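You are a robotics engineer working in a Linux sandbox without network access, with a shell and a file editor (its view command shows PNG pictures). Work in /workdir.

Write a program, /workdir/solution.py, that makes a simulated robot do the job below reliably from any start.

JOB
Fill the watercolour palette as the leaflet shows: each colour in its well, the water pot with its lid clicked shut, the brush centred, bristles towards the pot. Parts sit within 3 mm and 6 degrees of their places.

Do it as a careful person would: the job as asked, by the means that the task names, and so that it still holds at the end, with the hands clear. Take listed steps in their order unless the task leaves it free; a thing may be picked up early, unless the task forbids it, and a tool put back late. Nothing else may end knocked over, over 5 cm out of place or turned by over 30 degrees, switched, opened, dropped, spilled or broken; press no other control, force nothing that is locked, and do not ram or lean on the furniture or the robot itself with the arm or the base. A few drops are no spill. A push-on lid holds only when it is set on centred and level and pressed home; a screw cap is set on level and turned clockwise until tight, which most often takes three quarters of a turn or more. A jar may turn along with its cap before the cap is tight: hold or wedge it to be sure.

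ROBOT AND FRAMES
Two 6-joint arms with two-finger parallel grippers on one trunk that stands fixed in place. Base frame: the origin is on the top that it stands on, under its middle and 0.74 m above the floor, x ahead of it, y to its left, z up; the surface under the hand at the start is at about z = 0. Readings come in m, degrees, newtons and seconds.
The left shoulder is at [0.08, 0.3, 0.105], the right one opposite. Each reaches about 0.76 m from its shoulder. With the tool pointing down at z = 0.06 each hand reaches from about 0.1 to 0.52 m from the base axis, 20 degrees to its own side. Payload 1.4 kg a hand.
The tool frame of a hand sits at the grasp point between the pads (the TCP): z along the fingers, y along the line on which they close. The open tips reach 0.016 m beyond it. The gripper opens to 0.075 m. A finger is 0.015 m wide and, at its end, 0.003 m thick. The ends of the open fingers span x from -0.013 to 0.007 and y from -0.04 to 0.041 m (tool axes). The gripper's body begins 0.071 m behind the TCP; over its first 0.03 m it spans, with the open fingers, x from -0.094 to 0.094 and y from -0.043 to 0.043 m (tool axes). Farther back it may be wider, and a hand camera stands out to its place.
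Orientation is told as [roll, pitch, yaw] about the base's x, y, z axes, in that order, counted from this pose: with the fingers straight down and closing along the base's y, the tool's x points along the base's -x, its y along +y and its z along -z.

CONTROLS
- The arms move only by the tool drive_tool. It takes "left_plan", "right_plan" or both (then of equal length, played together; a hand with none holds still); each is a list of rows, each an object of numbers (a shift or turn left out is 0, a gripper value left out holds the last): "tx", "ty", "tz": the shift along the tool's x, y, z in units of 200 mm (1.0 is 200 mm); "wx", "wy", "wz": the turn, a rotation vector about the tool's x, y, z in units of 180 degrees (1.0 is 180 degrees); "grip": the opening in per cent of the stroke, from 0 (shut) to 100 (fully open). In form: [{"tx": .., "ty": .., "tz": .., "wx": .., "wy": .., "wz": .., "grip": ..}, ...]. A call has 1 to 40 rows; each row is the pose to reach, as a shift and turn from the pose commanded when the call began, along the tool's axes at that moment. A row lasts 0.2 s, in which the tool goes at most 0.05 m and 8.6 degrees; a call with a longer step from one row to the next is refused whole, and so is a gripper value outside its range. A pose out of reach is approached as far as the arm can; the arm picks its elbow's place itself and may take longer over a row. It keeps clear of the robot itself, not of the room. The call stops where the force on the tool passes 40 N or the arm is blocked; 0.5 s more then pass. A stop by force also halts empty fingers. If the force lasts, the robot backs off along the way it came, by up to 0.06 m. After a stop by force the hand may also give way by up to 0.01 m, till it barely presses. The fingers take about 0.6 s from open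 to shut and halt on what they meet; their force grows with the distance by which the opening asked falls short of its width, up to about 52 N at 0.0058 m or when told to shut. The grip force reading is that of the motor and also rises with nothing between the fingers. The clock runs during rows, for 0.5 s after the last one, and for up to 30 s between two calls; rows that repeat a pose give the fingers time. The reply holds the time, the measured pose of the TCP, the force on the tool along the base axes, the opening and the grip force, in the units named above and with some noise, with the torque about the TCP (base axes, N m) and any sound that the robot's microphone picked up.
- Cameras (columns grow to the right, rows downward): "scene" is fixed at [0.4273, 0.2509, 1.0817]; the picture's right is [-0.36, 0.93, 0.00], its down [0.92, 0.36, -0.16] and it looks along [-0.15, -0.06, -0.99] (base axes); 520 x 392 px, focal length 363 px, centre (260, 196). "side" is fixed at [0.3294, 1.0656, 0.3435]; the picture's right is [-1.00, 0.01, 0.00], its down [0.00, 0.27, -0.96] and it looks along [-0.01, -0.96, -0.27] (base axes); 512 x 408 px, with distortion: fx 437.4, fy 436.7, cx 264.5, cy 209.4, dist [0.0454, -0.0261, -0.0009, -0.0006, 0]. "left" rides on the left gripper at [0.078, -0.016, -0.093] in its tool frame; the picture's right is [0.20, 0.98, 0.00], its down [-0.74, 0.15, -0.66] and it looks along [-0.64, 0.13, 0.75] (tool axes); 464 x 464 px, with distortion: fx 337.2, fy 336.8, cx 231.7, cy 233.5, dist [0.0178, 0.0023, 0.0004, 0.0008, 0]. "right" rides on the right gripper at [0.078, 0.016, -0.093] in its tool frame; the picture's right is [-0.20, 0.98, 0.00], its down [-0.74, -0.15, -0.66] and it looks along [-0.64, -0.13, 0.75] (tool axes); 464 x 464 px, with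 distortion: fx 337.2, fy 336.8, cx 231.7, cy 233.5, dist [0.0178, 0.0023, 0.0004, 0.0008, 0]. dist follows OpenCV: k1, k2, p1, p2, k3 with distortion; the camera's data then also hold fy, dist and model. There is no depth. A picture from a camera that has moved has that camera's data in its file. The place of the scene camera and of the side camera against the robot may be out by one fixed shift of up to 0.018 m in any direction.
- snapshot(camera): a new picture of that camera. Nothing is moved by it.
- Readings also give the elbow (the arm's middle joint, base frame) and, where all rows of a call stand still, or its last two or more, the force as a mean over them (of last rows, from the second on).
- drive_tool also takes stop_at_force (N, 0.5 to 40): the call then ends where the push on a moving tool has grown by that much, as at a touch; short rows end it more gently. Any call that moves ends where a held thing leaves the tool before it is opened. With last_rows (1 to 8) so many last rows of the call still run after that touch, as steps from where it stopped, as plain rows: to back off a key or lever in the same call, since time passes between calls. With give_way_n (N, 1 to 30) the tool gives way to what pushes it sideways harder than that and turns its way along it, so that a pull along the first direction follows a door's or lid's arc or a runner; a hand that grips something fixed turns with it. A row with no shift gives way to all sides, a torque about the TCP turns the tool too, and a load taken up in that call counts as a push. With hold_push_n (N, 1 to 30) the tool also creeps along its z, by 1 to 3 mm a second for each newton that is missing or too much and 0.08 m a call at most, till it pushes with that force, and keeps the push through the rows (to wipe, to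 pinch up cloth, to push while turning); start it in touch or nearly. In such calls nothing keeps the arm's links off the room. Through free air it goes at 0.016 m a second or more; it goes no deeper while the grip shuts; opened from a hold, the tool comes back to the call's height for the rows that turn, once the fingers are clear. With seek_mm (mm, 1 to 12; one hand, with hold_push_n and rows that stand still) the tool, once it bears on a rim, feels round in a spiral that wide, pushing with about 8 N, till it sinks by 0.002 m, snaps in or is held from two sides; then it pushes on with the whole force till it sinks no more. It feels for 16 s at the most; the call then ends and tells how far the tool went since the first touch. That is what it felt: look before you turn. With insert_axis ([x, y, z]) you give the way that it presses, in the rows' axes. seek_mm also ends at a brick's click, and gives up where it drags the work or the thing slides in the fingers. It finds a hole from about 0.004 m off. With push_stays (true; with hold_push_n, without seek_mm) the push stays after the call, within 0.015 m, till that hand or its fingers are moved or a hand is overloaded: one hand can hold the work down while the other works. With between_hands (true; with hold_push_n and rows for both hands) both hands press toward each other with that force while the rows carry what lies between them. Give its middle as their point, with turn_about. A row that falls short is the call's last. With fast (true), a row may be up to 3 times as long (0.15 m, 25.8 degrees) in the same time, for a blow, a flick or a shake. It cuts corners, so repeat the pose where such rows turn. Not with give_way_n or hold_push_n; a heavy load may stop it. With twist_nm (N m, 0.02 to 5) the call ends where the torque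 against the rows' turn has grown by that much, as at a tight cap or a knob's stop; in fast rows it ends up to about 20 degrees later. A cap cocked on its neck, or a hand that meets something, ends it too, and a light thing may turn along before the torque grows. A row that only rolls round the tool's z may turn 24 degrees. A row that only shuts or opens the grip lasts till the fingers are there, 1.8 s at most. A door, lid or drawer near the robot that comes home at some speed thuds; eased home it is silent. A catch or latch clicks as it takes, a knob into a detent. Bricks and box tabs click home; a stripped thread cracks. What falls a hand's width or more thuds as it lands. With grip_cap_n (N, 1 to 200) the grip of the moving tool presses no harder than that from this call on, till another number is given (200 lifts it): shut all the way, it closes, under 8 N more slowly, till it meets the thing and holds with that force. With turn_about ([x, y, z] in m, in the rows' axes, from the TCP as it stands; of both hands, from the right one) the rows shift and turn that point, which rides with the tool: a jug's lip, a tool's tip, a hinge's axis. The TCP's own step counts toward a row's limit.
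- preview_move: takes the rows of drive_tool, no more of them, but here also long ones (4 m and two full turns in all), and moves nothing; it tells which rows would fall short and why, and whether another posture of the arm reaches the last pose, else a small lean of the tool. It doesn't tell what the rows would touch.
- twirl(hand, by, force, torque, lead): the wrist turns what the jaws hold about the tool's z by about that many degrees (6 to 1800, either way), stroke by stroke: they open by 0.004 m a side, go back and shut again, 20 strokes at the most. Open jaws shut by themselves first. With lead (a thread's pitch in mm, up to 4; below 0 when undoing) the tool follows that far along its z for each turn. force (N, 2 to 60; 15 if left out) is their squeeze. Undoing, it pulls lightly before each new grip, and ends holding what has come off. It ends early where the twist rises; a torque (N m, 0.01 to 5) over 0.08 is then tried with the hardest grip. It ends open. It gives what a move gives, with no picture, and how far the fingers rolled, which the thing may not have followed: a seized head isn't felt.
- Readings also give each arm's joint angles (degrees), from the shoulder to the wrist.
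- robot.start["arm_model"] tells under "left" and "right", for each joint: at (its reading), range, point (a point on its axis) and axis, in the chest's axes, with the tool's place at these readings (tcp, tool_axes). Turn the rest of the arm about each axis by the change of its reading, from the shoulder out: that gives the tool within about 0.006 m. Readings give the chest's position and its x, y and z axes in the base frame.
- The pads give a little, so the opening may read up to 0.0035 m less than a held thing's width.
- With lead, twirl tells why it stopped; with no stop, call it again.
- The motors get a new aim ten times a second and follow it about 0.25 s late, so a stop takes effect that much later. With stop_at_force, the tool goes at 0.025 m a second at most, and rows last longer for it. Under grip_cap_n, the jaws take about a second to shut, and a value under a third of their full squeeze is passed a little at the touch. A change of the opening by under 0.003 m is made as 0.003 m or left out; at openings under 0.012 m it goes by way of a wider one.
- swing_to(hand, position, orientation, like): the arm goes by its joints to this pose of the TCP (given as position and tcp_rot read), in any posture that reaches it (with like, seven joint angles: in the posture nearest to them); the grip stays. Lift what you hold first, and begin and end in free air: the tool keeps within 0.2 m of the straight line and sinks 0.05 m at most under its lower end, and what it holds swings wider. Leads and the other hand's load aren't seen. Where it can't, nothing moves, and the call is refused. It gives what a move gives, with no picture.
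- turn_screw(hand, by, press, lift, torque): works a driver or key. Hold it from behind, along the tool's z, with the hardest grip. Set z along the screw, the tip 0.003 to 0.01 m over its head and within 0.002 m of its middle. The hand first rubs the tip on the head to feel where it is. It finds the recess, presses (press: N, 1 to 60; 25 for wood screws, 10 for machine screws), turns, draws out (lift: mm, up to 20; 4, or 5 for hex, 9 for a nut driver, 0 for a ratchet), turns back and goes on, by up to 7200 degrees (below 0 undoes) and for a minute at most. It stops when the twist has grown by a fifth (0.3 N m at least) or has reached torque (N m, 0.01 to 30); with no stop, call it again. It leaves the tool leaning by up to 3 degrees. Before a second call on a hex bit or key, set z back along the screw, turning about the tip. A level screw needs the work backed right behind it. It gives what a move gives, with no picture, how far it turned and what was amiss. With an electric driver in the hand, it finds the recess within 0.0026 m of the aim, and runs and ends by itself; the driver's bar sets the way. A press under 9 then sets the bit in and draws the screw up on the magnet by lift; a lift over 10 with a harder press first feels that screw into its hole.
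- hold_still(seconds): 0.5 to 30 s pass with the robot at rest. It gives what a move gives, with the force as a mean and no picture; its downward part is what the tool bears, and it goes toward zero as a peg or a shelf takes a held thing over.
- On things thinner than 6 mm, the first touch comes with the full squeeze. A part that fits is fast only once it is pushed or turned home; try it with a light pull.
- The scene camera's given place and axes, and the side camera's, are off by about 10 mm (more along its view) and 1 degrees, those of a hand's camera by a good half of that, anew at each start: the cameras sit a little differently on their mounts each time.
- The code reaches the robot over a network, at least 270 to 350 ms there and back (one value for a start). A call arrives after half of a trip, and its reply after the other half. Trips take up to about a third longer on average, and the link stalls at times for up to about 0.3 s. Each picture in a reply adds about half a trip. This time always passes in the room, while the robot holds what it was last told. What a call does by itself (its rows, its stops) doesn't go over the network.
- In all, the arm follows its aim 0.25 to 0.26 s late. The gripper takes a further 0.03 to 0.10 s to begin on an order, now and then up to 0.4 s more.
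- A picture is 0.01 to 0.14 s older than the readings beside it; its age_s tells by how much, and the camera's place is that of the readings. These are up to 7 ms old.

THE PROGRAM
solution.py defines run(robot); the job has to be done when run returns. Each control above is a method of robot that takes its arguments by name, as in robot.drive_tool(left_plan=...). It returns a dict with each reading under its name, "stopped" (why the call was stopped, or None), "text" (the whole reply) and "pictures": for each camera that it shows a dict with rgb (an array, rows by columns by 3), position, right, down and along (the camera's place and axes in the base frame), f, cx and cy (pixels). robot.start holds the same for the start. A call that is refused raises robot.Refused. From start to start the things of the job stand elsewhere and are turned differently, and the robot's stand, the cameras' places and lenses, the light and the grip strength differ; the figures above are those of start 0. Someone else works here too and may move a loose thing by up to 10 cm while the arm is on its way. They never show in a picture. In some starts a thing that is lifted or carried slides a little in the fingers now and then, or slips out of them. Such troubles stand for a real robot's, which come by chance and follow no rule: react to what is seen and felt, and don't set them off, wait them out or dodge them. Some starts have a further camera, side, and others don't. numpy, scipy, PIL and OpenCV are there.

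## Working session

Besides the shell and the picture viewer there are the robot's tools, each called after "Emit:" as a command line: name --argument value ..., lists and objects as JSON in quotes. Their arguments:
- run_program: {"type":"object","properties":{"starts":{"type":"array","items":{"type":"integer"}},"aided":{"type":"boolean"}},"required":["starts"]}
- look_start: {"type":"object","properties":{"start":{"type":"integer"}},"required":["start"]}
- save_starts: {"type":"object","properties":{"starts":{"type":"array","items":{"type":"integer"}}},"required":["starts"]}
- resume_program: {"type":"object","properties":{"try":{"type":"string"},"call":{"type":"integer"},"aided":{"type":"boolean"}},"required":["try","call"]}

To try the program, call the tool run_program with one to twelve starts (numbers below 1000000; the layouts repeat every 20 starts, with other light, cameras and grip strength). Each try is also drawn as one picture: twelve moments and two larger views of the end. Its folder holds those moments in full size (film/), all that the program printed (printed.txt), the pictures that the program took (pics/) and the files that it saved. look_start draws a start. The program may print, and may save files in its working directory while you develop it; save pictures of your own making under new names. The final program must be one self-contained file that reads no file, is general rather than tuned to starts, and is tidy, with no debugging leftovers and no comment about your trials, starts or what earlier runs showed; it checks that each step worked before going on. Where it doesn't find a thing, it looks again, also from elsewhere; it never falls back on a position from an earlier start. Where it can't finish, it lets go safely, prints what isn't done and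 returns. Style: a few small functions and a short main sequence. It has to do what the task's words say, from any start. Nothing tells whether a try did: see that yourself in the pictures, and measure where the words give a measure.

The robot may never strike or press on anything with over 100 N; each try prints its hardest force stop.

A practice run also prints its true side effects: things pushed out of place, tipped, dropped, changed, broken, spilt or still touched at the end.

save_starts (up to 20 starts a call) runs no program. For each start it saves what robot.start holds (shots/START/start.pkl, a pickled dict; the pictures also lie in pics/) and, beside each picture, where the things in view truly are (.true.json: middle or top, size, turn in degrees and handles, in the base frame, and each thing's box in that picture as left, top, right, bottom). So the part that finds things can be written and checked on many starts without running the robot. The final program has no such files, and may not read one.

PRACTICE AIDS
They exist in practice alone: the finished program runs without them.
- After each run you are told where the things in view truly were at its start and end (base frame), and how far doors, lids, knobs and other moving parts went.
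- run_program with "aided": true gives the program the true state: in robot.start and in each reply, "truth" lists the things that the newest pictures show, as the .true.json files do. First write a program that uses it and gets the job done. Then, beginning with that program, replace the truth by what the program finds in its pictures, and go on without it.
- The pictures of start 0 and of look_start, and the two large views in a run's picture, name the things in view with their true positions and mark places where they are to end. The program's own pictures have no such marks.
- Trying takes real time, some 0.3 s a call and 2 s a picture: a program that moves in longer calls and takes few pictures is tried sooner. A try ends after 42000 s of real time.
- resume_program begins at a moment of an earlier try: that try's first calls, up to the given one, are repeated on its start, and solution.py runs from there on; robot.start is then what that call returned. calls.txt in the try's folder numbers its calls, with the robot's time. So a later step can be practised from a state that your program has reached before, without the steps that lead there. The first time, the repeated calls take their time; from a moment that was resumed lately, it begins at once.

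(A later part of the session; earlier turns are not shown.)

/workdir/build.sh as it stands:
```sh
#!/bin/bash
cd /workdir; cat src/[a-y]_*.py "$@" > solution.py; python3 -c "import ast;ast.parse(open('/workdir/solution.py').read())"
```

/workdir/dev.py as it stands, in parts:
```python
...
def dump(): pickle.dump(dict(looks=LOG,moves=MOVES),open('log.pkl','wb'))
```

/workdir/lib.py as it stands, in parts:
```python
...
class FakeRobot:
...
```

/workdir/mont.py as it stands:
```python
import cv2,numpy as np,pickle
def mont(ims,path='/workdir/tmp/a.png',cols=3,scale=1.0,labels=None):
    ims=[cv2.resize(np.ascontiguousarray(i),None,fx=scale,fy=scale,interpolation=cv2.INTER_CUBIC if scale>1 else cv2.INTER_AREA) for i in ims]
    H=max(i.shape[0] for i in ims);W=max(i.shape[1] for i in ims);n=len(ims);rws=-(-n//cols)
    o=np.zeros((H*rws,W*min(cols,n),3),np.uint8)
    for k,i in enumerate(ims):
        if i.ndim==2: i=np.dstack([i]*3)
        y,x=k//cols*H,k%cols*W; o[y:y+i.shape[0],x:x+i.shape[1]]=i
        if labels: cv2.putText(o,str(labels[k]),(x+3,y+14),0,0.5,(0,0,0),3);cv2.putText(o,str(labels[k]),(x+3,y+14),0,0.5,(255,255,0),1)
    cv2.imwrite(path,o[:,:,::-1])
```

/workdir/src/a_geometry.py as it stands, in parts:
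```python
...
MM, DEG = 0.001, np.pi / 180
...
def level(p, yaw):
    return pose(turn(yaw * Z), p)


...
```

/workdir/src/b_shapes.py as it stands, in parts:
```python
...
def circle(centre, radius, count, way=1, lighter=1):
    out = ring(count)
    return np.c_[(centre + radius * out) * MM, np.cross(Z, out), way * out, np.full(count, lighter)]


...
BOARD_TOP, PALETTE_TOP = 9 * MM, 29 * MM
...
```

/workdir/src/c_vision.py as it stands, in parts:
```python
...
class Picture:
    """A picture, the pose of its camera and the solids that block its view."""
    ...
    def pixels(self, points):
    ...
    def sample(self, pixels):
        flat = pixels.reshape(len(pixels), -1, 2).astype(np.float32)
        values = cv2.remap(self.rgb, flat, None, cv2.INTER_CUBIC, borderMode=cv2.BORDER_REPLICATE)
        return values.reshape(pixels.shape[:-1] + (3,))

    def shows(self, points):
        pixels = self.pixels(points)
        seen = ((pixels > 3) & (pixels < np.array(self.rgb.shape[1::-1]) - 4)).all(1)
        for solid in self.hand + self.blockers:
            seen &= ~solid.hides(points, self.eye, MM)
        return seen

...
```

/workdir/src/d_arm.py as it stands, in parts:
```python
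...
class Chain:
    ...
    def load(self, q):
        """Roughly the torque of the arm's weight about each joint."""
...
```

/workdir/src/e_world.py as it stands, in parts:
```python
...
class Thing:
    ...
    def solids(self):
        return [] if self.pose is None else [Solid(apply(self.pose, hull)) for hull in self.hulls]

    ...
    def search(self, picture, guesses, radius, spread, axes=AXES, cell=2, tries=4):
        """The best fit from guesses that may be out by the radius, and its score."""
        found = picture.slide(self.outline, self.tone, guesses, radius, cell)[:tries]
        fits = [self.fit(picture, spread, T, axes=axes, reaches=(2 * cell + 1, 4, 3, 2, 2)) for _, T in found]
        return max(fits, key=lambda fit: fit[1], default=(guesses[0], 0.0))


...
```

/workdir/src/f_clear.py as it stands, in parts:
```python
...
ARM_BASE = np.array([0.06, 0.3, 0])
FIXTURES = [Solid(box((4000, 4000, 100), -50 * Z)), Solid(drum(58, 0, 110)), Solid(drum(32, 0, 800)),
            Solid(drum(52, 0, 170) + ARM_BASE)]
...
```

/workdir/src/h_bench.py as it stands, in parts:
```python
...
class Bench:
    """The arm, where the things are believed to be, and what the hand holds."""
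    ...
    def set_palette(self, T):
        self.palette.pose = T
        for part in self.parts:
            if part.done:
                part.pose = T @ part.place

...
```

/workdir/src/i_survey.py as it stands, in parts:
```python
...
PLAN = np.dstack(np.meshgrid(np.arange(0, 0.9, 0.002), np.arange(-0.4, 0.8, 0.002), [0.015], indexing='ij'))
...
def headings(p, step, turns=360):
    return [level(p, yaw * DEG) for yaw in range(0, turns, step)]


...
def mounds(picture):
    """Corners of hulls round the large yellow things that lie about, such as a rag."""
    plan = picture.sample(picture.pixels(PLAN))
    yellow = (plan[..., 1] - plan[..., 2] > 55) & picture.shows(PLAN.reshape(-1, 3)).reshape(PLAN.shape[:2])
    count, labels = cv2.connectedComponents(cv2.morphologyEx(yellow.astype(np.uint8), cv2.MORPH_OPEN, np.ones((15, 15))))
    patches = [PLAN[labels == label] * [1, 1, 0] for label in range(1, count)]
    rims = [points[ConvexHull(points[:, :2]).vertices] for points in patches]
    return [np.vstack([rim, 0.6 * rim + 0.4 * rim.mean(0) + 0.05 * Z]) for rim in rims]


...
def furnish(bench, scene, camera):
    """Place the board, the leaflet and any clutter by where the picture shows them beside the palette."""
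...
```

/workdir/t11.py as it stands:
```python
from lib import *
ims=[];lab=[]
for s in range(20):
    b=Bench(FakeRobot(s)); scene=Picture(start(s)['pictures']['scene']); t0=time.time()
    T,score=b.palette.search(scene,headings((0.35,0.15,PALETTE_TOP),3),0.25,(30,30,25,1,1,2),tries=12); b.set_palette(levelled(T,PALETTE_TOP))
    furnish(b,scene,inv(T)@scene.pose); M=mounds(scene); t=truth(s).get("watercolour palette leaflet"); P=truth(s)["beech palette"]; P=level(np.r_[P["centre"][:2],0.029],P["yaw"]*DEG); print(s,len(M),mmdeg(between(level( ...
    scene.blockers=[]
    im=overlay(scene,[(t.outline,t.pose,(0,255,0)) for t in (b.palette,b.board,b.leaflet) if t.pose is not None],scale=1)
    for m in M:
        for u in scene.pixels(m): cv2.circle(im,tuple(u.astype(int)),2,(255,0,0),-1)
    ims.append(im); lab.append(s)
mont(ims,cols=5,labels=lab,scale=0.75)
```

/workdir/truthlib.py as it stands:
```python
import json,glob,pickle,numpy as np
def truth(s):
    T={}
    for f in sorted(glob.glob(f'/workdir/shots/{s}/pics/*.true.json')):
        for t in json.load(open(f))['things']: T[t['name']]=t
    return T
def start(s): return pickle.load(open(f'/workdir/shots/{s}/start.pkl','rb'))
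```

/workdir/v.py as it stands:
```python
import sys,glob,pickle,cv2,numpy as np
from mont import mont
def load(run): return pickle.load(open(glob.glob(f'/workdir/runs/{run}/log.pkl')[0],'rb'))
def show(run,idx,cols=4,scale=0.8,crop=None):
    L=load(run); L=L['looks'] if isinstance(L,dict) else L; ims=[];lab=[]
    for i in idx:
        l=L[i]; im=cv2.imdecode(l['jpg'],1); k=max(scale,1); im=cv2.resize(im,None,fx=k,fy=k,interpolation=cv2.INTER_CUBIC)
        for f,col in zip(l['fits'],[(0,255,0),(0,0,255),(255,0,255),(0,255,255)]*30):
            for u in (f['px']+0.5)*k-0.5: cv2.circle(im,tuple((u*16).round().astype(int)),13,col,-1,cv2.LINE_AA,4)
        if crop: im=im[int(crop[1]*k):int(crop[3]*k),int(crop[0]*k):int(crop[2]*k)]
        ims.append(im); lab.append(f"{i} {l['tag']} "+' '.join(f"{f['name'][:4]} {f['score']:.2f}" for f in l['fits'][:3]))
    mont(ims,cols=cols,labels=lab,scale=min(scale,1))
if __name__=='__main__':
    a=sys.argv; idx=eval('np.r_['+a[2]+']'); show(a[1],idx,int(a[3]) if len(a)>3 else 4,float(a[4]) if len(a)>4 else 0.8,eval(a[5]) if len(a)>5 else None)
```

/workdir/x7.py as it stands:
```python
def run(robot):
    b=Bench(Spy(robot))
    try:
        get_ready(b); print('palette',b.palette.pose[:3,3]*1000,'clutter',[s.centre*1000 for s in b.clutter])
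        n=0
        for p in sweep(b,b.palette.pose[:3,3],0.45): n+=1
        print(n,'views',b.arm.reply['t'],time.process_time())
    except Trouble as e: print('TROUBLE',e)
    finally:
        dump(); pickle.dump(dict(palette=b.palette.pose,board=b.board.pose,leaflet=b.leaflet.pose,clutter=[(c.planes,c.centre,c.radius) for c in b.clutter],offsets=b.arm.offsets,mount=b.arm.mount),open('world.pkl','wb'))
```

View /workdir/tmp/a.png

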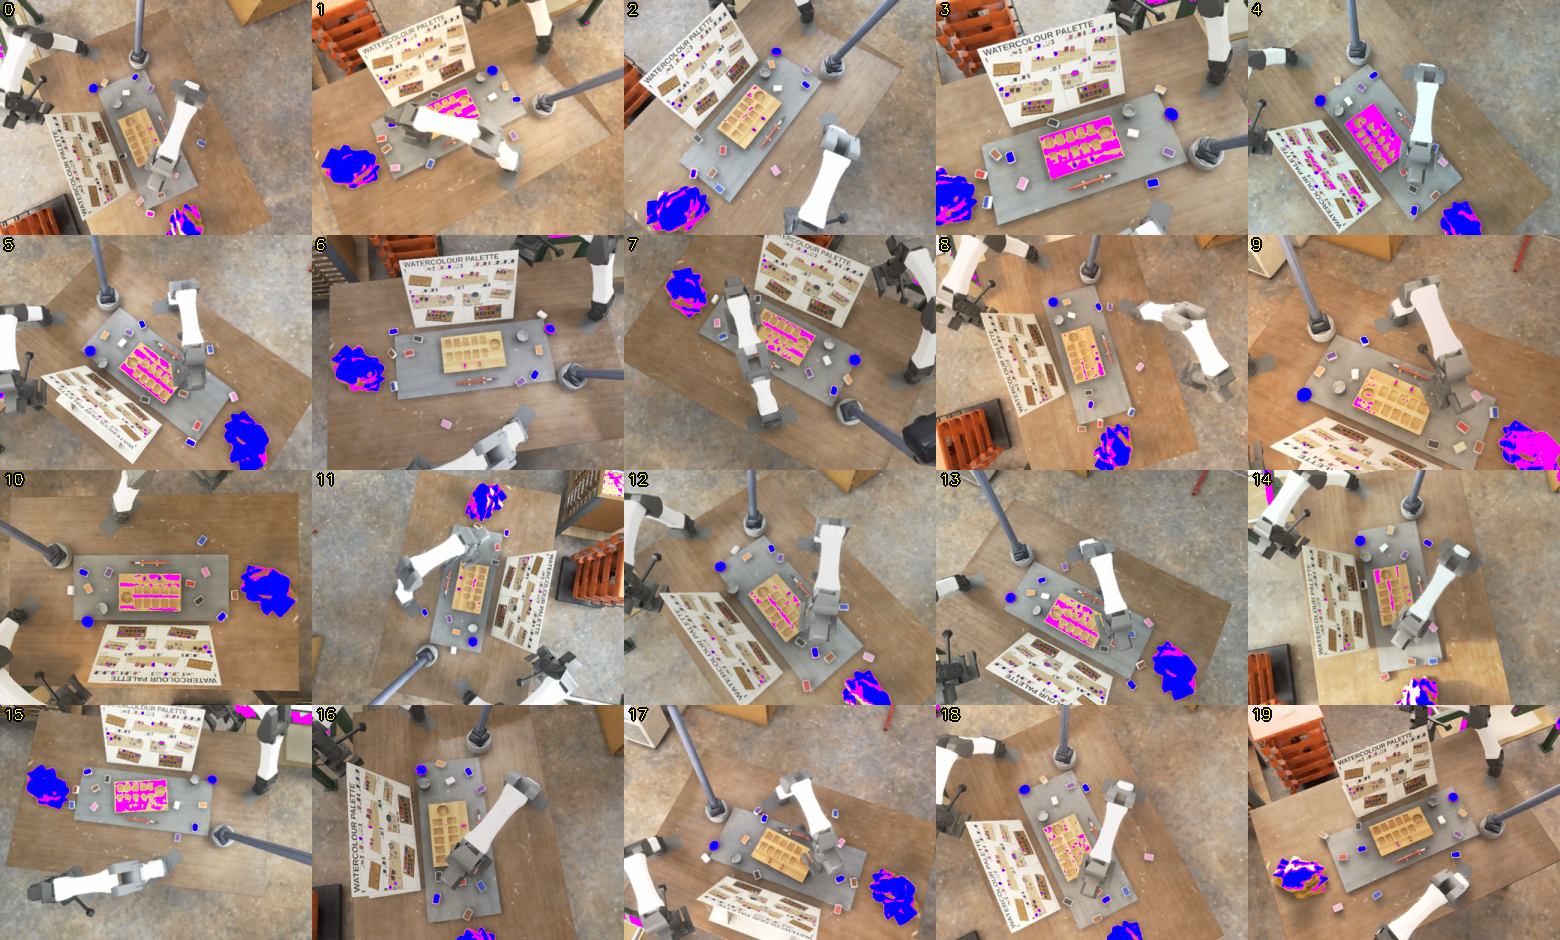

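```bash
cd /workdir && python3 - <<'E'
p='/workdir/src/i_survey.py'; s=open(p).read()
s=s.replace("""    plan = picture.sample(picture.pixels(PLAN))
    yellow = (plan[..., 1] - plan[..., 2] > 55) & picture.shows(PLAN.reshape(-1, 3)).reshape(PLAN.shape[:2])
""","""    red, green, blue = np.moveaxis(picture.sample(picture.pixels(PLAN)), -1, 0)
    yellow = (green - blue - np.maximum(red - green, 0) > 32) & picture.shows(PLAN.reshape(-1, 3)).reshape(red.shape)
""")
open(p,'w').write(s)
E
python3 t11.py | cut -c1-22 | paste - - - | cut -f3 | paste - - - - -; ./build.sh dev.py x7.py
```

```text
0 1 [-0. -2. -0.]	1 1 [-1. -0.  0.]	2 1 [ 1. -1. -0.]	3 1 [-0. -0.  0.]	4 1 [-2. -1.  0.]
5 1 [-2. -1. -0.]	6 1 [-0. -1. -0.]	7 1 [-1. -1.  1.]	8 2 [-1. -1.  0.]	9 1 [-0. -1. -0.]
10 1 [-0. -1. -0.]	11 2 [ 0. -1.  0.]	12 1 [-3. -1. -0.]	13 1 [-1. -1.  0.]	14 2 
15 1 [-1. -1.  1.]	16 0 [ 1.  0. -0.]	17 1 [ 0. -1.  0.]	18 1 [-0. -1.  0.]	19 2 [-1. -1. -1.]
```

Emit:
run_program --starts '[0,3]' --aided true

```text
start 0: the program ran to its end; ended at 228 s after 87 calls; force stops 0; side effects: none; picture: runs/011_start0/film.png
truly, at the start (base frame, m): beech palette middle [0.375, 0.163, 0.028], turned -135.0 degrees; white watercolour pan middle [0.192, 0.006, 0.016], turned 26.0 degrees; yellow watercolour pan middle [0.689, 0.328, 0.011], turned 3.0 degrees; orange watercolour pan middle [0.182, -0.119, 0.012], turned 88.0 degrees; red watercolour pan middle [0.655, 0.264, 0.013], turned -114.0 degrees; pink watercolour pan middle [0.482, 0.372, 0.016], turned -8.0 degrees; purple watercolour pan middle [0.127, 0.113, 0.016], turned -97.0 degrees; blue watercolour pan middle [0.296, 0.445, 0.007], turned 171.0 degrees; green watercolour pan middle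 [0.1, 0.019, 0.016], turned 74.0 degrees; brown watercolour pan middle [0.594, 0.346, 0.016], turned -143.0 degrees; black watercolour pan middle [0.492, 0.111, 0.015], turned 41.0 degrees; steel water pot middle [0.266, -0.01, 0.027], turned 131.0 degrees; wash brush middle [0.288, 0.247, 0.022], turned -135.0 degrees; teal pot lid middle [0.23, -0.161, 0.011], turned 155.0 degrees; watercolour board middle [0.361, 0.177, 0.009], turned -135.0 degrees; watercolour palette leaflet middle [0.548, -0.01, 0.133], turned -135.0 degrees
truly, at the end (base frame, m): beech palette middle [0.375, 0.163, 0.028], turned -135.0 degrees; white watercolour pan middle [0.192, 0.006, 0.016], turned 26.0 degrees; yellow watercolour pan middle [0.689, 0.328, 0.011], turned 3.0 degrees; orange watercolour pan middle [0.182, -0.119, 0.012], turned 88.0 degrees; red watercolour pan middle [0.655, 0.264, 0.013], turned -114.0 degrees; pink watercolour pan middle [0.482, 0.372, 0.016], turned -8.0 degrees; purple watercolour pan middle [0.127, 0.113, 0.016], turned -97.0 degrees; blue watercolour pan middle [0.296, 0.445, 0.007], turned 171.0 degrees; green watercolour pan middle [0.1, 0.019, 0.016], turned 74.0 degrees; brown watercolour pan middle [0.594, 0.346, 0.016], turned -143.0 degrees; black watercolour pan middle [0.492, 0.111, 0.015], turned 41.0 degrees; steel water pot middle [0.246, 0.064, 0.027], turned 130.0 degrees; wash brush middle [0.288, 0.247, 0.022], turned -135.0 degrees; teal pot lid middle [0.23, -0.161, 0.011], turned 155.0 degrees; yellow t-shirt middle [0.697, 0.506, 0.032], its own corners (two of the hem, then the upper outer ends) [[0.648, 0.435, 0.002], [0.689, 0.503, 0.001], [0.801, 0.47, 0.001], [0.605, 0.518, 0.001]], the middle of its top edge [0.781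, 0.55, 0.002], 21% lying open; watercolour board middle [0.361, 0.177, 0.009], turned -135.0 degrees
board 0.818023835561062
leaflet 0.9204137190545487
calibration view 0.8603053035388419
calibration view 0.8496802250276057
calibration view 0.8464425720955626
calibration view 0.818026435843213
calibration view 0.8632480615660282
calibration view 0.8439216311256997
calibration view 0.8377089036314024
offsets [ 0.  -0.5  0.2  0.2  1.7  0.2] 0.0005531015045946707
board 0.8172460114603075
leaflet 0.9205208475211147
palette [371.5 168.2  29.2] clutter [array([667.5, 505.5,  25. ])]
32 views 226.9 9.422598789

start 3: the program ran to its end; ended at 216 s after 90 calls; force stops 0; side effects: none; picture: runs/011_start3/film.png
truly, at the start (base frame, m): beech palette middle [0.375, 0.163, 0.028], turned -135.0 degrees; white watercolour pan middle [0.242, 0.041, 0.016], turned -78.0 degrees; yellow watercolour pan middle [0.568, 0.299, 0.016], turned -132.0 degrees; orange watercolour pan middle [0.223, -0.157, 0.011], turned -90.0 degrees; red watercolour pan middle [0.625, 0.39, 0.012], turned 103.0 degrees; pink watercolour pan middle [0.487, 0.354, 0.016], turned -173.0 degrees; purple watercolour pan middle [0.11, 0.049, 0.016], turned -86.0 degrees; blue watercolour pan middle [0.556, 0.454, 0.012], turned -155.0 degrees; green watercolour pan middle [0.117, 0.164, 0.007], turned -53.0 degrees; brown watercolour pan middle [0.617, 0.313, 0.016], turned -105.0 degrees; black watercolour pan middle [0.501, 0.129, 0.016], turned 96.0 degrees; steel water pot middle [0.286, -0.018, 0.027], turned -135.0 degrees; wash brush middle [0.288, 0.247, 0.022], turned -135.0 degrees; teal pot lid middle [0.152, -0.083, 0.012], turned 153.0 degrees; watercolour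 palette leaflet middle [0.548, -0.01, 0.133], turned -135.0 degrees
truly, at the end (base frame, m): beech palette middle [0.375, 0.163, 0.028], turned -135.0 degrees; white watercolour pan middle [0.242, 0.041, 0.016], turned -78.0 degrees; yellow watercolour pan middle [0.568, 0.299, 0.016], turned -132.0 degrees; orange watercolour pan middle [0.223, -0.157, 0.011], turned -90.0 degrees; red watercolour pan middle [0.625, 0.39, 0.012], turned 103.0 degrees; pink watercolour pan middle [0.487, 0.354, 0.016], turned -173.0 degrees; purple watercolour pan middle [0.11, 0.049, 0.016], turned -86.0 degrees; blue watercolour pan middle [0.556, 0.454, 0.012], turned -155.0 degrees; green watercolour pan middle [0.117, 0.164, 0.007], turned -53.0 degrees; brown watercolour pan middle [0.617, 0.313, 0.016], turned -105.0 degrees; black watercolour pan middle [0.501, 0.129, 0.016], turned 96.0 degrees; steel water pot middle [0.286, -0.018, 0.027], turned -135.0 degrees; wash brush middle [0.288, 0.247, 0.022], turned -135.0 degrees; teal pot lid middle [0.152, -0.083, 0.012], turned 153.0 degrees; watercolour board middle [0.361, 0.177, 0.009], turned -135.0 degrees; watercolour palette leaflet middle [0.548, -0.01, 0.133], turned -135.0 degrees
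board 0.8331323995657194
leaflet 0.9282020119201664
calibration view 0.8740975899702172
calibration view 0.872436697109584
calibration view 0.8674721314432928
calibration view 0.8662049943014328
calibration view 0.8676227799103876
calibration view 0.886484221409671
calibration view 0.8777562588687553
offsets [ 0.  -0.1 -0.1 -0.3  0.2 -2.6] 0.0007843980335515197
board 0.8332446759877175
leaflet 0.9279048384191791
palette [374.  164.6  29.1] clutter [array([643.3, 491.8,  25. ])]
35 views 215.7 9.119283772
```

```bash
cd /workdir && python3 v.py 011_start0 7:39 8 0.5
```

```text
(no output)
```

View /workdir/tmp/a.png

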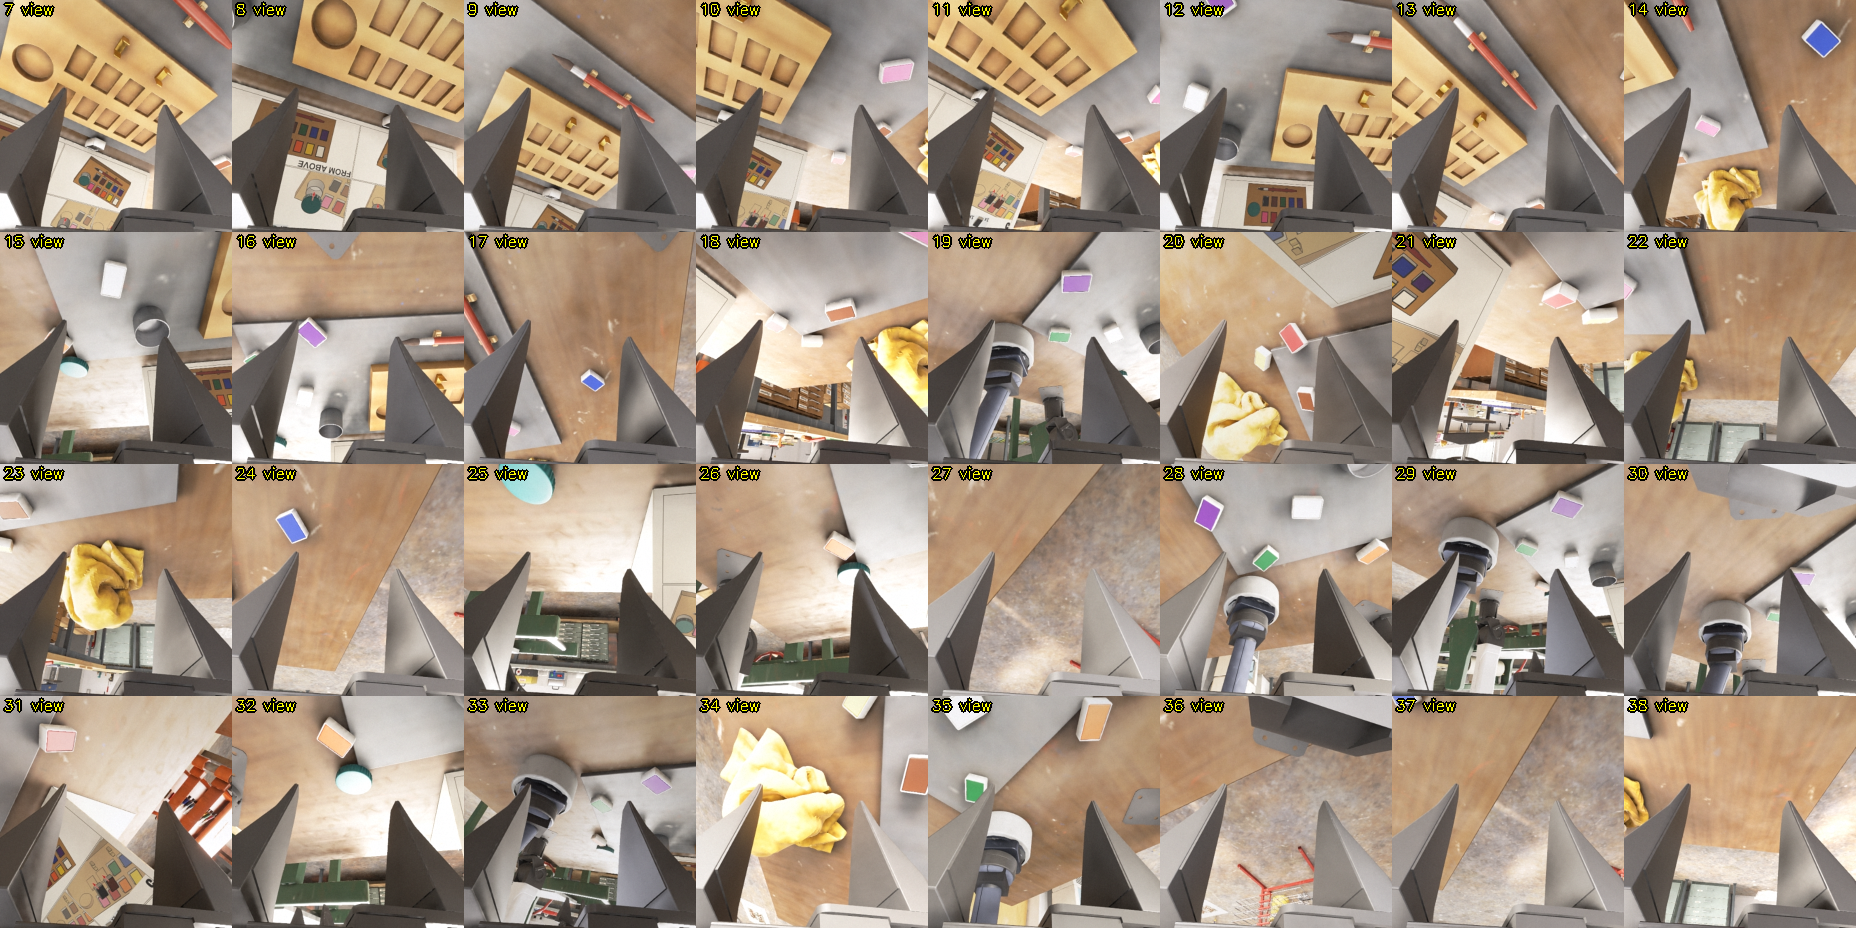

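Emit:
save_starts --starts '[20,21,22,23,24,25,26,27,28,29,30,31,32,33,34,35,36,37,38,39]'

```text
shots/20: start.pkl, pics/000_scene.true.json, pics/000_right.true.json, pics/000_left.true.json, pics/000_side.true.json
shots/21: start.pkl, pics/000_scene.true.json, pics/000_right.true.json, pics/000_left.true.json, pics/000_side.true.json
shots/22: start.pkl, pics/000_scene.true.json, pics/000_right.true.json, pics/000_left.true.json, pics/000_side.true.json
shots/23: start.pkl, pics/000_scene.true.json, pics/000_right.true.json, pics/000_left.true.json, pics/000_side.true.json
shots/24: start.pkl, pics/000_scene.true.json, pics/000_right.true.json, pics/000_left.true.json, pics/000_side.true.json
shots/25: start.pkl, pics/000_scene.true.json, pics/000_right.true.json, pics/000_left.true.json, pics/000_side.true.json
shots/26: start.pkl, pics/000_scene.true.json, pics/000_right.true.json, pics/000_left.true.json, pics/000_side.true.json
shots/27: start.pkl, pics/000_scene.true.json, pics/000_right.true.json, pics/000_left.true.json, pics/000_side.true.json
shots/28: start.pkl, pics/000_scene.true.json, pics/000_right.true.json, pics/000_left.true.json, pics/000_side.true.json
shots/29: start.pkl, pics/000_scene.true.json, pics/000_right.true.json, pics/000_left.true.json, pics/000_side.true.json
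shots/30: start.pkl, pics/000_scene.true.json, pics/000_right.true.json, pics/000_left.true.json, pics/000_side.true.json
shots/31: start.pkl, pics/000_scene.true.json, pics/000_right.true.json, pics/000_left.true.json, pics/000_side.true.json
shots/32: start.pkl, pics/000_scene.true.json, pics/000_right.true.json, pics/000_left.true.json, pics/000_side.true.json
shots/33: start.pkl, pics/000_scene.true.json, pics/000_right.true.json, pics/000_left.true.json, pics/000_side.true.json
shots/34: start.pkl, pics/000_scene.true.json, pics/000_right.true.json, pics/000_left.true.json, pics/000_side.true.json
shots/35: start.pkl, pics/000_scene.true.json, pics/000_right.true.json, pics/000_left.true.json, pics/000_side.true.json
shots/36: start.pkl, pics/000_scene.true.json, pics/000_right.true.json, pics/000_left.true.json, pics/000_side.true.json
shots/37: start.pkl, pics/000_scene.true.json, pics/000_right.true.json, pics/000_left.true.json, pics/000_side.true.json
shots/38: start.pkl, pics/000_scene.true.json, pics/000_right.true.json, pics/000_left.true.json, pics/000_side.true.json
shots/39: start.pkl, pics/000_scene.true.json, pics/000_right.true.json, pics/000_left.true.json, pics/000_side.true.json
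```

Emit:
save_starts --starts '[40,41,42,43,44,45,46,47,48,49,50,51,52,53,54,55,56,57,58,59]'

```text
shots/40: start.pkl, pics/000_scene.true.json, pics/000_right.true.json, pics/000_left.true.json, pics/000_side.true.json
shots/41: start.pkl, pics/000_scene.true.json, pics/000_right.true.json, pics/000_left.true.json, pics/000_side.true.json
shots/42: start.pkl, pics/000_scene.true.json, pics/000_right.true.json, pics/000_left.true.json, pics/000_side.true.json
shots/43: start.pkl, pics/000_scene.true.json, pics/000_right.true.json, pics/000_left.true.json, pics/000_side.true.json
shots/44: start.pkl, pics/000_scene.true.json, pics/000_right.true.json, pics/000_left.true.json, pics/000_side.true.json
shots/45: start.pkl, pics/000_scene.true.json, pics/000_right.true.json, pics/000_left.true.json, pics/000_side.true.json
shots/46: start.pkl, pics/000_scene.true.json, pics/000_right.true.json, pics/000_left.true.json, pics/000_side.true.json
shots/47: start.pkl, pics/000_scene.true.json, pics/000_right.true.json, pics/000_left.true.json, pics/000_side.true.json
shots/48: start.pkl, pics/000_scene.true.json, pics/000_right.true.json, pics/000_left.true.json, pics/000_side.true.json
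shots/49: start.pkl, pics/000_scene.true.json, pics/000_right.true.json, pics/000_left.true.json, pics/000_side.true.json
shots/50: start.pkl, pics/000_scene.true.json, pics/000_right.true.json, pics/000_left.true.json, pics/000_side.true.json
shots/51: start.pkl, pics/000_scene.true.json, pics/000_right.true.json, pics/000_left.true.json, pics/000_side.true.json
shots/52: start.pkl, pics/000_scene.true.json, pics/000_right.true.json, pics/000_left.true.json, pics/000_side.true.json
shots/53: start.pkl, pics/000_scene.true.json, pics/000_right.true.json, pics/000_left.true.json, pics/000_side.true.json
shots/54: start.pkl, pics/000_scene.true.json, pics/000_right.true.json, pics/000_left.true.json, pics/000_side.true.json
shots/55: start.pkl, pics/000_scene.true.json, pics/000_right.true.json, pics/000_left.true.json, pics/000_side.true.json
shots/56: start.pkl, pics/000_scene.true.json, pics/000_right.true.json, pics/000_left.true.json, pics/000_side.true.json
shots/57: start.pkl, pics/000_scene.true.json, pics/000_right.true.json, pics/000_left.true.json, pics/000_side.true.json
shots/58: start.pkl, pics/000_scene.true.json, pics/000_right.true.json, pics/000_left.true.json, pics/000_side.true.json
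shots/59: start.pkl, pics/000_scene.true.json, pics/000_right.true.json, pics/000_left.true.json, pics/000_side.true.json
```

```bash
cd /workdir && cat > t12.py <<'E'
from lib import *
def true_name(n): return {'water pot':'steel water pot','lid':'teal pot lid','brush':'wash brush'}.get(n,n.replace(' pan',' watercolour pan'))
def registered(s):
    b=Bench(FakeRobot(s)); scene=Picture(start(s)['pictures']['scene']); t=truth(s)['beech palette']; P=level(np.r_[t['centre'][:2],0.029],t['yaw']*DEG)
    T,score=b.palette.search(scene,headings((0.35,0.15,PALETTE_TOP),3),0.25,(30,30,25,1,1,2),tries=12); b.set_palette(P); scene.pose=P@inv(T)@scene.pose
    return b,scene,score
if __name__=='__main__':
    rows=[]; D={}
    for s in range(60):
        b,scene,score=registered(s); tr=truth(s); raw=start(s)['pictures']['scene']['rgb']; row=[]; D[s]=(scene.pose,b.palette.pose,score)
        same=max(norm(np.subtract(t['centre'],truth(s%20)[n]['centre'])) for n,t in tr.items() if n in truth(s%20))
        if same>0.002 or score<0.5: print(s,same,score)
        for p in b.parts[:12]:
            t=tr.get(true_name(p.name))
            if t is None: row.append(np.zeros((60,60,3),np.uint8)); continue
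            u=scene.pixels(np.array(t['centre'])); row.append(cv2.resize(cv2.getRectSubPix(raw,(20,20),tuple(u)),None,fx=3,fy=3,interpolation=cv2.INTER_NEAREST))
        rows.append(np.hstack(row))
    pickle.dump(D,open('tmp/reg.pkl','wb'))
    mont([rows[s%3*20+s//3] for s in range(60)],cols=3,scale=0.9,labels=[s%3*20+s//3 for s in range(60)])
E
python3 t12.py; python3 -c "
from lib import *
for s in (0,20,40,7,27,47): d=start(s)['pictures']['scene']; print(s,d['position'],d['f'],d['rgb'].shape,d.get('dist'))"
```

```text
1 0.0 0.4947039778548181
21 0.0 0.41742060811201415
37 0.0 0.37282848476035185
57 0.0 0.37546703066908416
0 [0.43 0.25 1.08] 363.2 (392, 520, 3) None
20 [0.36 0.26 1.08] 344.5 (392, 520, 3) None
40 [0.14 0.51 1.37] 538.5 (392, 520, 3) None
7 [-0.04  0.29  1.34] 538.5 (392, 520, 3) None
27 [0.86 0.13 1.32] 538.5 (392, 520, 3) None
47 [0.65 0.19 1.03] 406.4 (392, 520, 3) None
```

View /workdir/tmp/a.png

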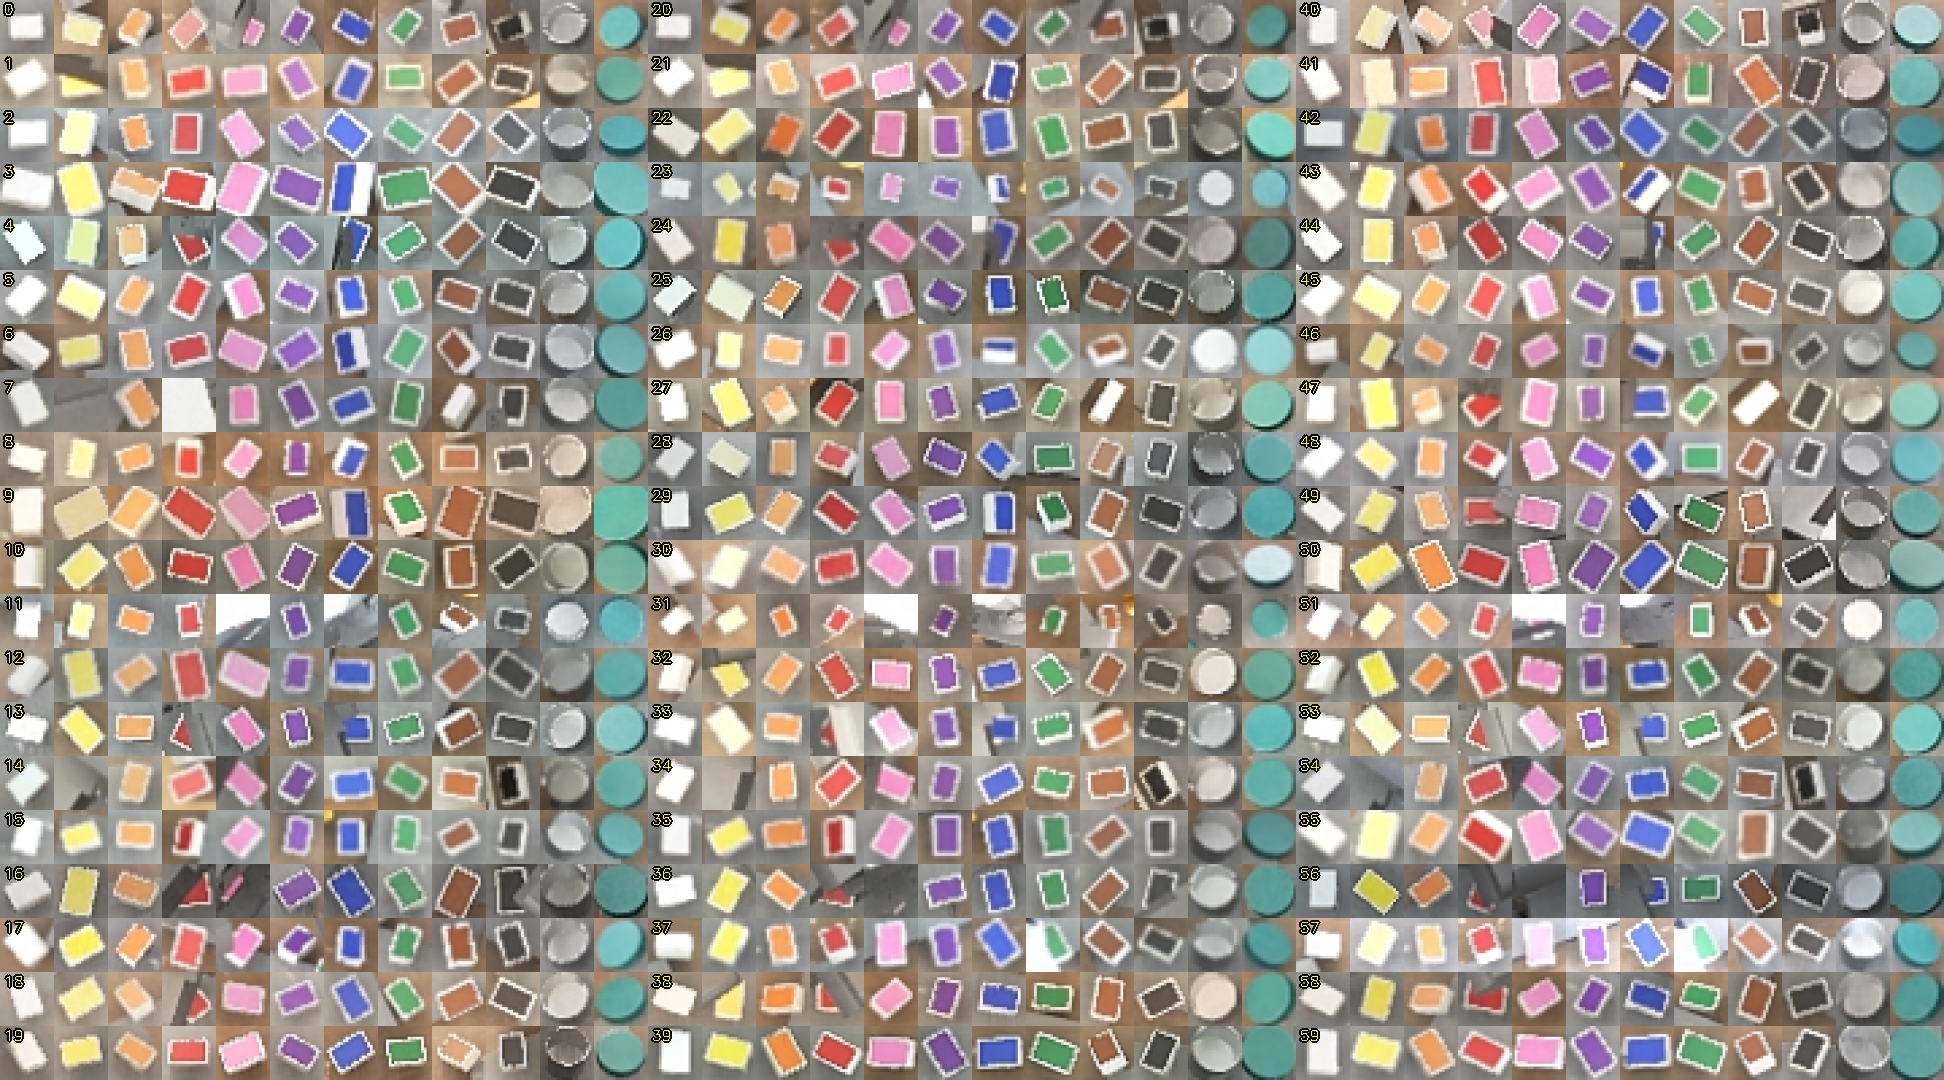

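```bash
cd /workdir && cat > t13.py <<'E'
from t12 import *
REG=pickle.load(open('tmp/reg.pkl','rb'))
def blobs(picture):
    plan=np.clip(picture.sample(picture.pixels(PLAN)),0,255).astype(np.uint8)
    contrast=cv2.GaussianBlur(norm(plan-cv2.medianBlur(plan,45).astype(np.float32),axis=2),(0,0),4)
    peaks=(contrast==cv2.dilate(contrast,np.ones((13,13))))&(contrast>12)
    o=np.argsort(-contrast[peaks]); points=PLAN[peaks][o]; c=contrast[peaks][o]
    ok=picture.shows(points)&(np.abs(norm(points-ARM_BASE,axis=1)-0.39)<0.3)
    return points[ok],c[ok]
if __name__=='__main__':
  ims=[]
  import io,contextlib
  for s in [x for x in range(60) if x%20 in (2,3,6,8,10,15,19)]:
    b=Bench(FakeRobot(s)); scene=Picture(start(s)['pictures']['scene']); cam,P,_=REG[s]; b.set_palette(P)
    with contextlib.redirect_stdout(io.StringIO()): furnish(b,scene,inv(P)@cam)
    scene.blockers=b.leaflet.solids()+FIXTURES[1:]+b.clutter
    pts,c=blobs(scene); tr=truth(s); out=[]
    for p in b.parts:
        d=norm(pts[:,:2]-tr[true_name(p.name)]['centre'][:2],axis=1); i=d.argmin(); out.append(f'{i}:{c[i]:.0f}' if d[i]<0.015 else f'{p.name[:5]}?{d[i]*1000:.0f}')
    print(s,len(pts),' '.join(out))
    im=scene.rgb.astype(np.uint8).copy()
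    for u,k in zip(scene.pixels(pts),c): cv2.circle(im,tuple(u.round().astype(int)),int(k/8),(255,0,0),1)
    ims.append(im)
  mont(ims[:8],cols=4,scale=0.95)
E
python3 t13.py
```

```text
2 79 2:131 9:103 14:95 16:86 6:120 34:56 19:78 30:61 25:67 20:77 17:85 lid?21 brush?32
3 60 1:147 5:120 6:110 red p?15 7:104 26:63 2:139 25:68 21:72 19:73 15:76 lid?23 brush?32
6 72 0:197 5:115 20:78 11:88 4:120 32:57 7:110 24:66 brown?16 17:83 12:87 21:74 brush?26
8 108 0:158 13:84 12:85 16:77 2:132 15:79 3:129 22:71 brown?30 14:83 5:116 34:59 brush?29
10 77 0:146 3:132 13:85 14:85 7:98 27:56 6:111 23:61 brown?16 16:79 10:87 11:87 brush?32
15 106 7:125 6:134 21:81 11:108 16:96 24:72 8:117 32:63 25:71 17:91 12:108 19:85 brush?31
19 75 0:158 7:111 17:76 19:76 4:130 37:56 8:107 29:64 brown?33 18:76 27:65 lid?25 brush?32
22 85 0:182 5:127 22:76 17:82 3:133 23:73 12:91 19:80 31:61 26:69 11:91 10:109 brush?29
23 107 4:118 11:90 9:95 13:83 16:78 35:54 5:117 25:64 26:63 39:50 0:146 21:70 brush?32
26 93 0:190 6:121 23:75 12:85 3:146 36:58 5:122 29:66 14:83 16:83 4:138 10:90 brush?32
28 85 1:156 yello?20 16:85 red p?26 7:107 25:71 9:101 36:63 brown?34 30:68 19:84 47:50 brush?32
30 74 2:125 5:111 21:71 13:83 11:96 32:58 4:115 30:60 brown?29 19:76 water?16 1:137 brush?33
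35 82 1:155 3:133 13:88 8:104 9:97 20:76 7:109 27:60 25:62 17:80 11:94 21:73 brush?30
39 82 0:181 6:123 11:100 18:89 3:136 32:60 10:107 29:62 brown?15 21:78 9:109 lid?22 brush?32
42 73 0:169 8:121 10:96 15:81 7:123 26:59 18:76 31:53 28:58 25:61 19:75 20:69 brush?32
43 106 1:161 8:119 6:123 12:103 13:103 39:63 2:147 24:75 30:69 29:70 7:120 25:73 brush?31
46 83 0:180 2:110 15:73 14:73 1:129 33:53 3:109 34:52 18:68 22:65 11:86 20:66 brush?32
48 102 1:148 12:103 21:90 14:101 8:126 23:87 5:130 29:78 brown?22 22:88 20:91 43:60 brush?33
50 73 0:163 2:139 10:95 12:88 7:107 32:56 5:115 26:62 brown?18 16:85 14:86 8:103 brush?33
55 81 4:122 8:107 24:72 13:93 14:93 purpl?23 5:119 31:60 25:68 18:85 water?16 lid?17 brush?33
59 82 1:156 7:113 18:84 15:94 4:138 32:62 6:115 26:67 brown?15 17:86 21:80 43:52 brush?32
```

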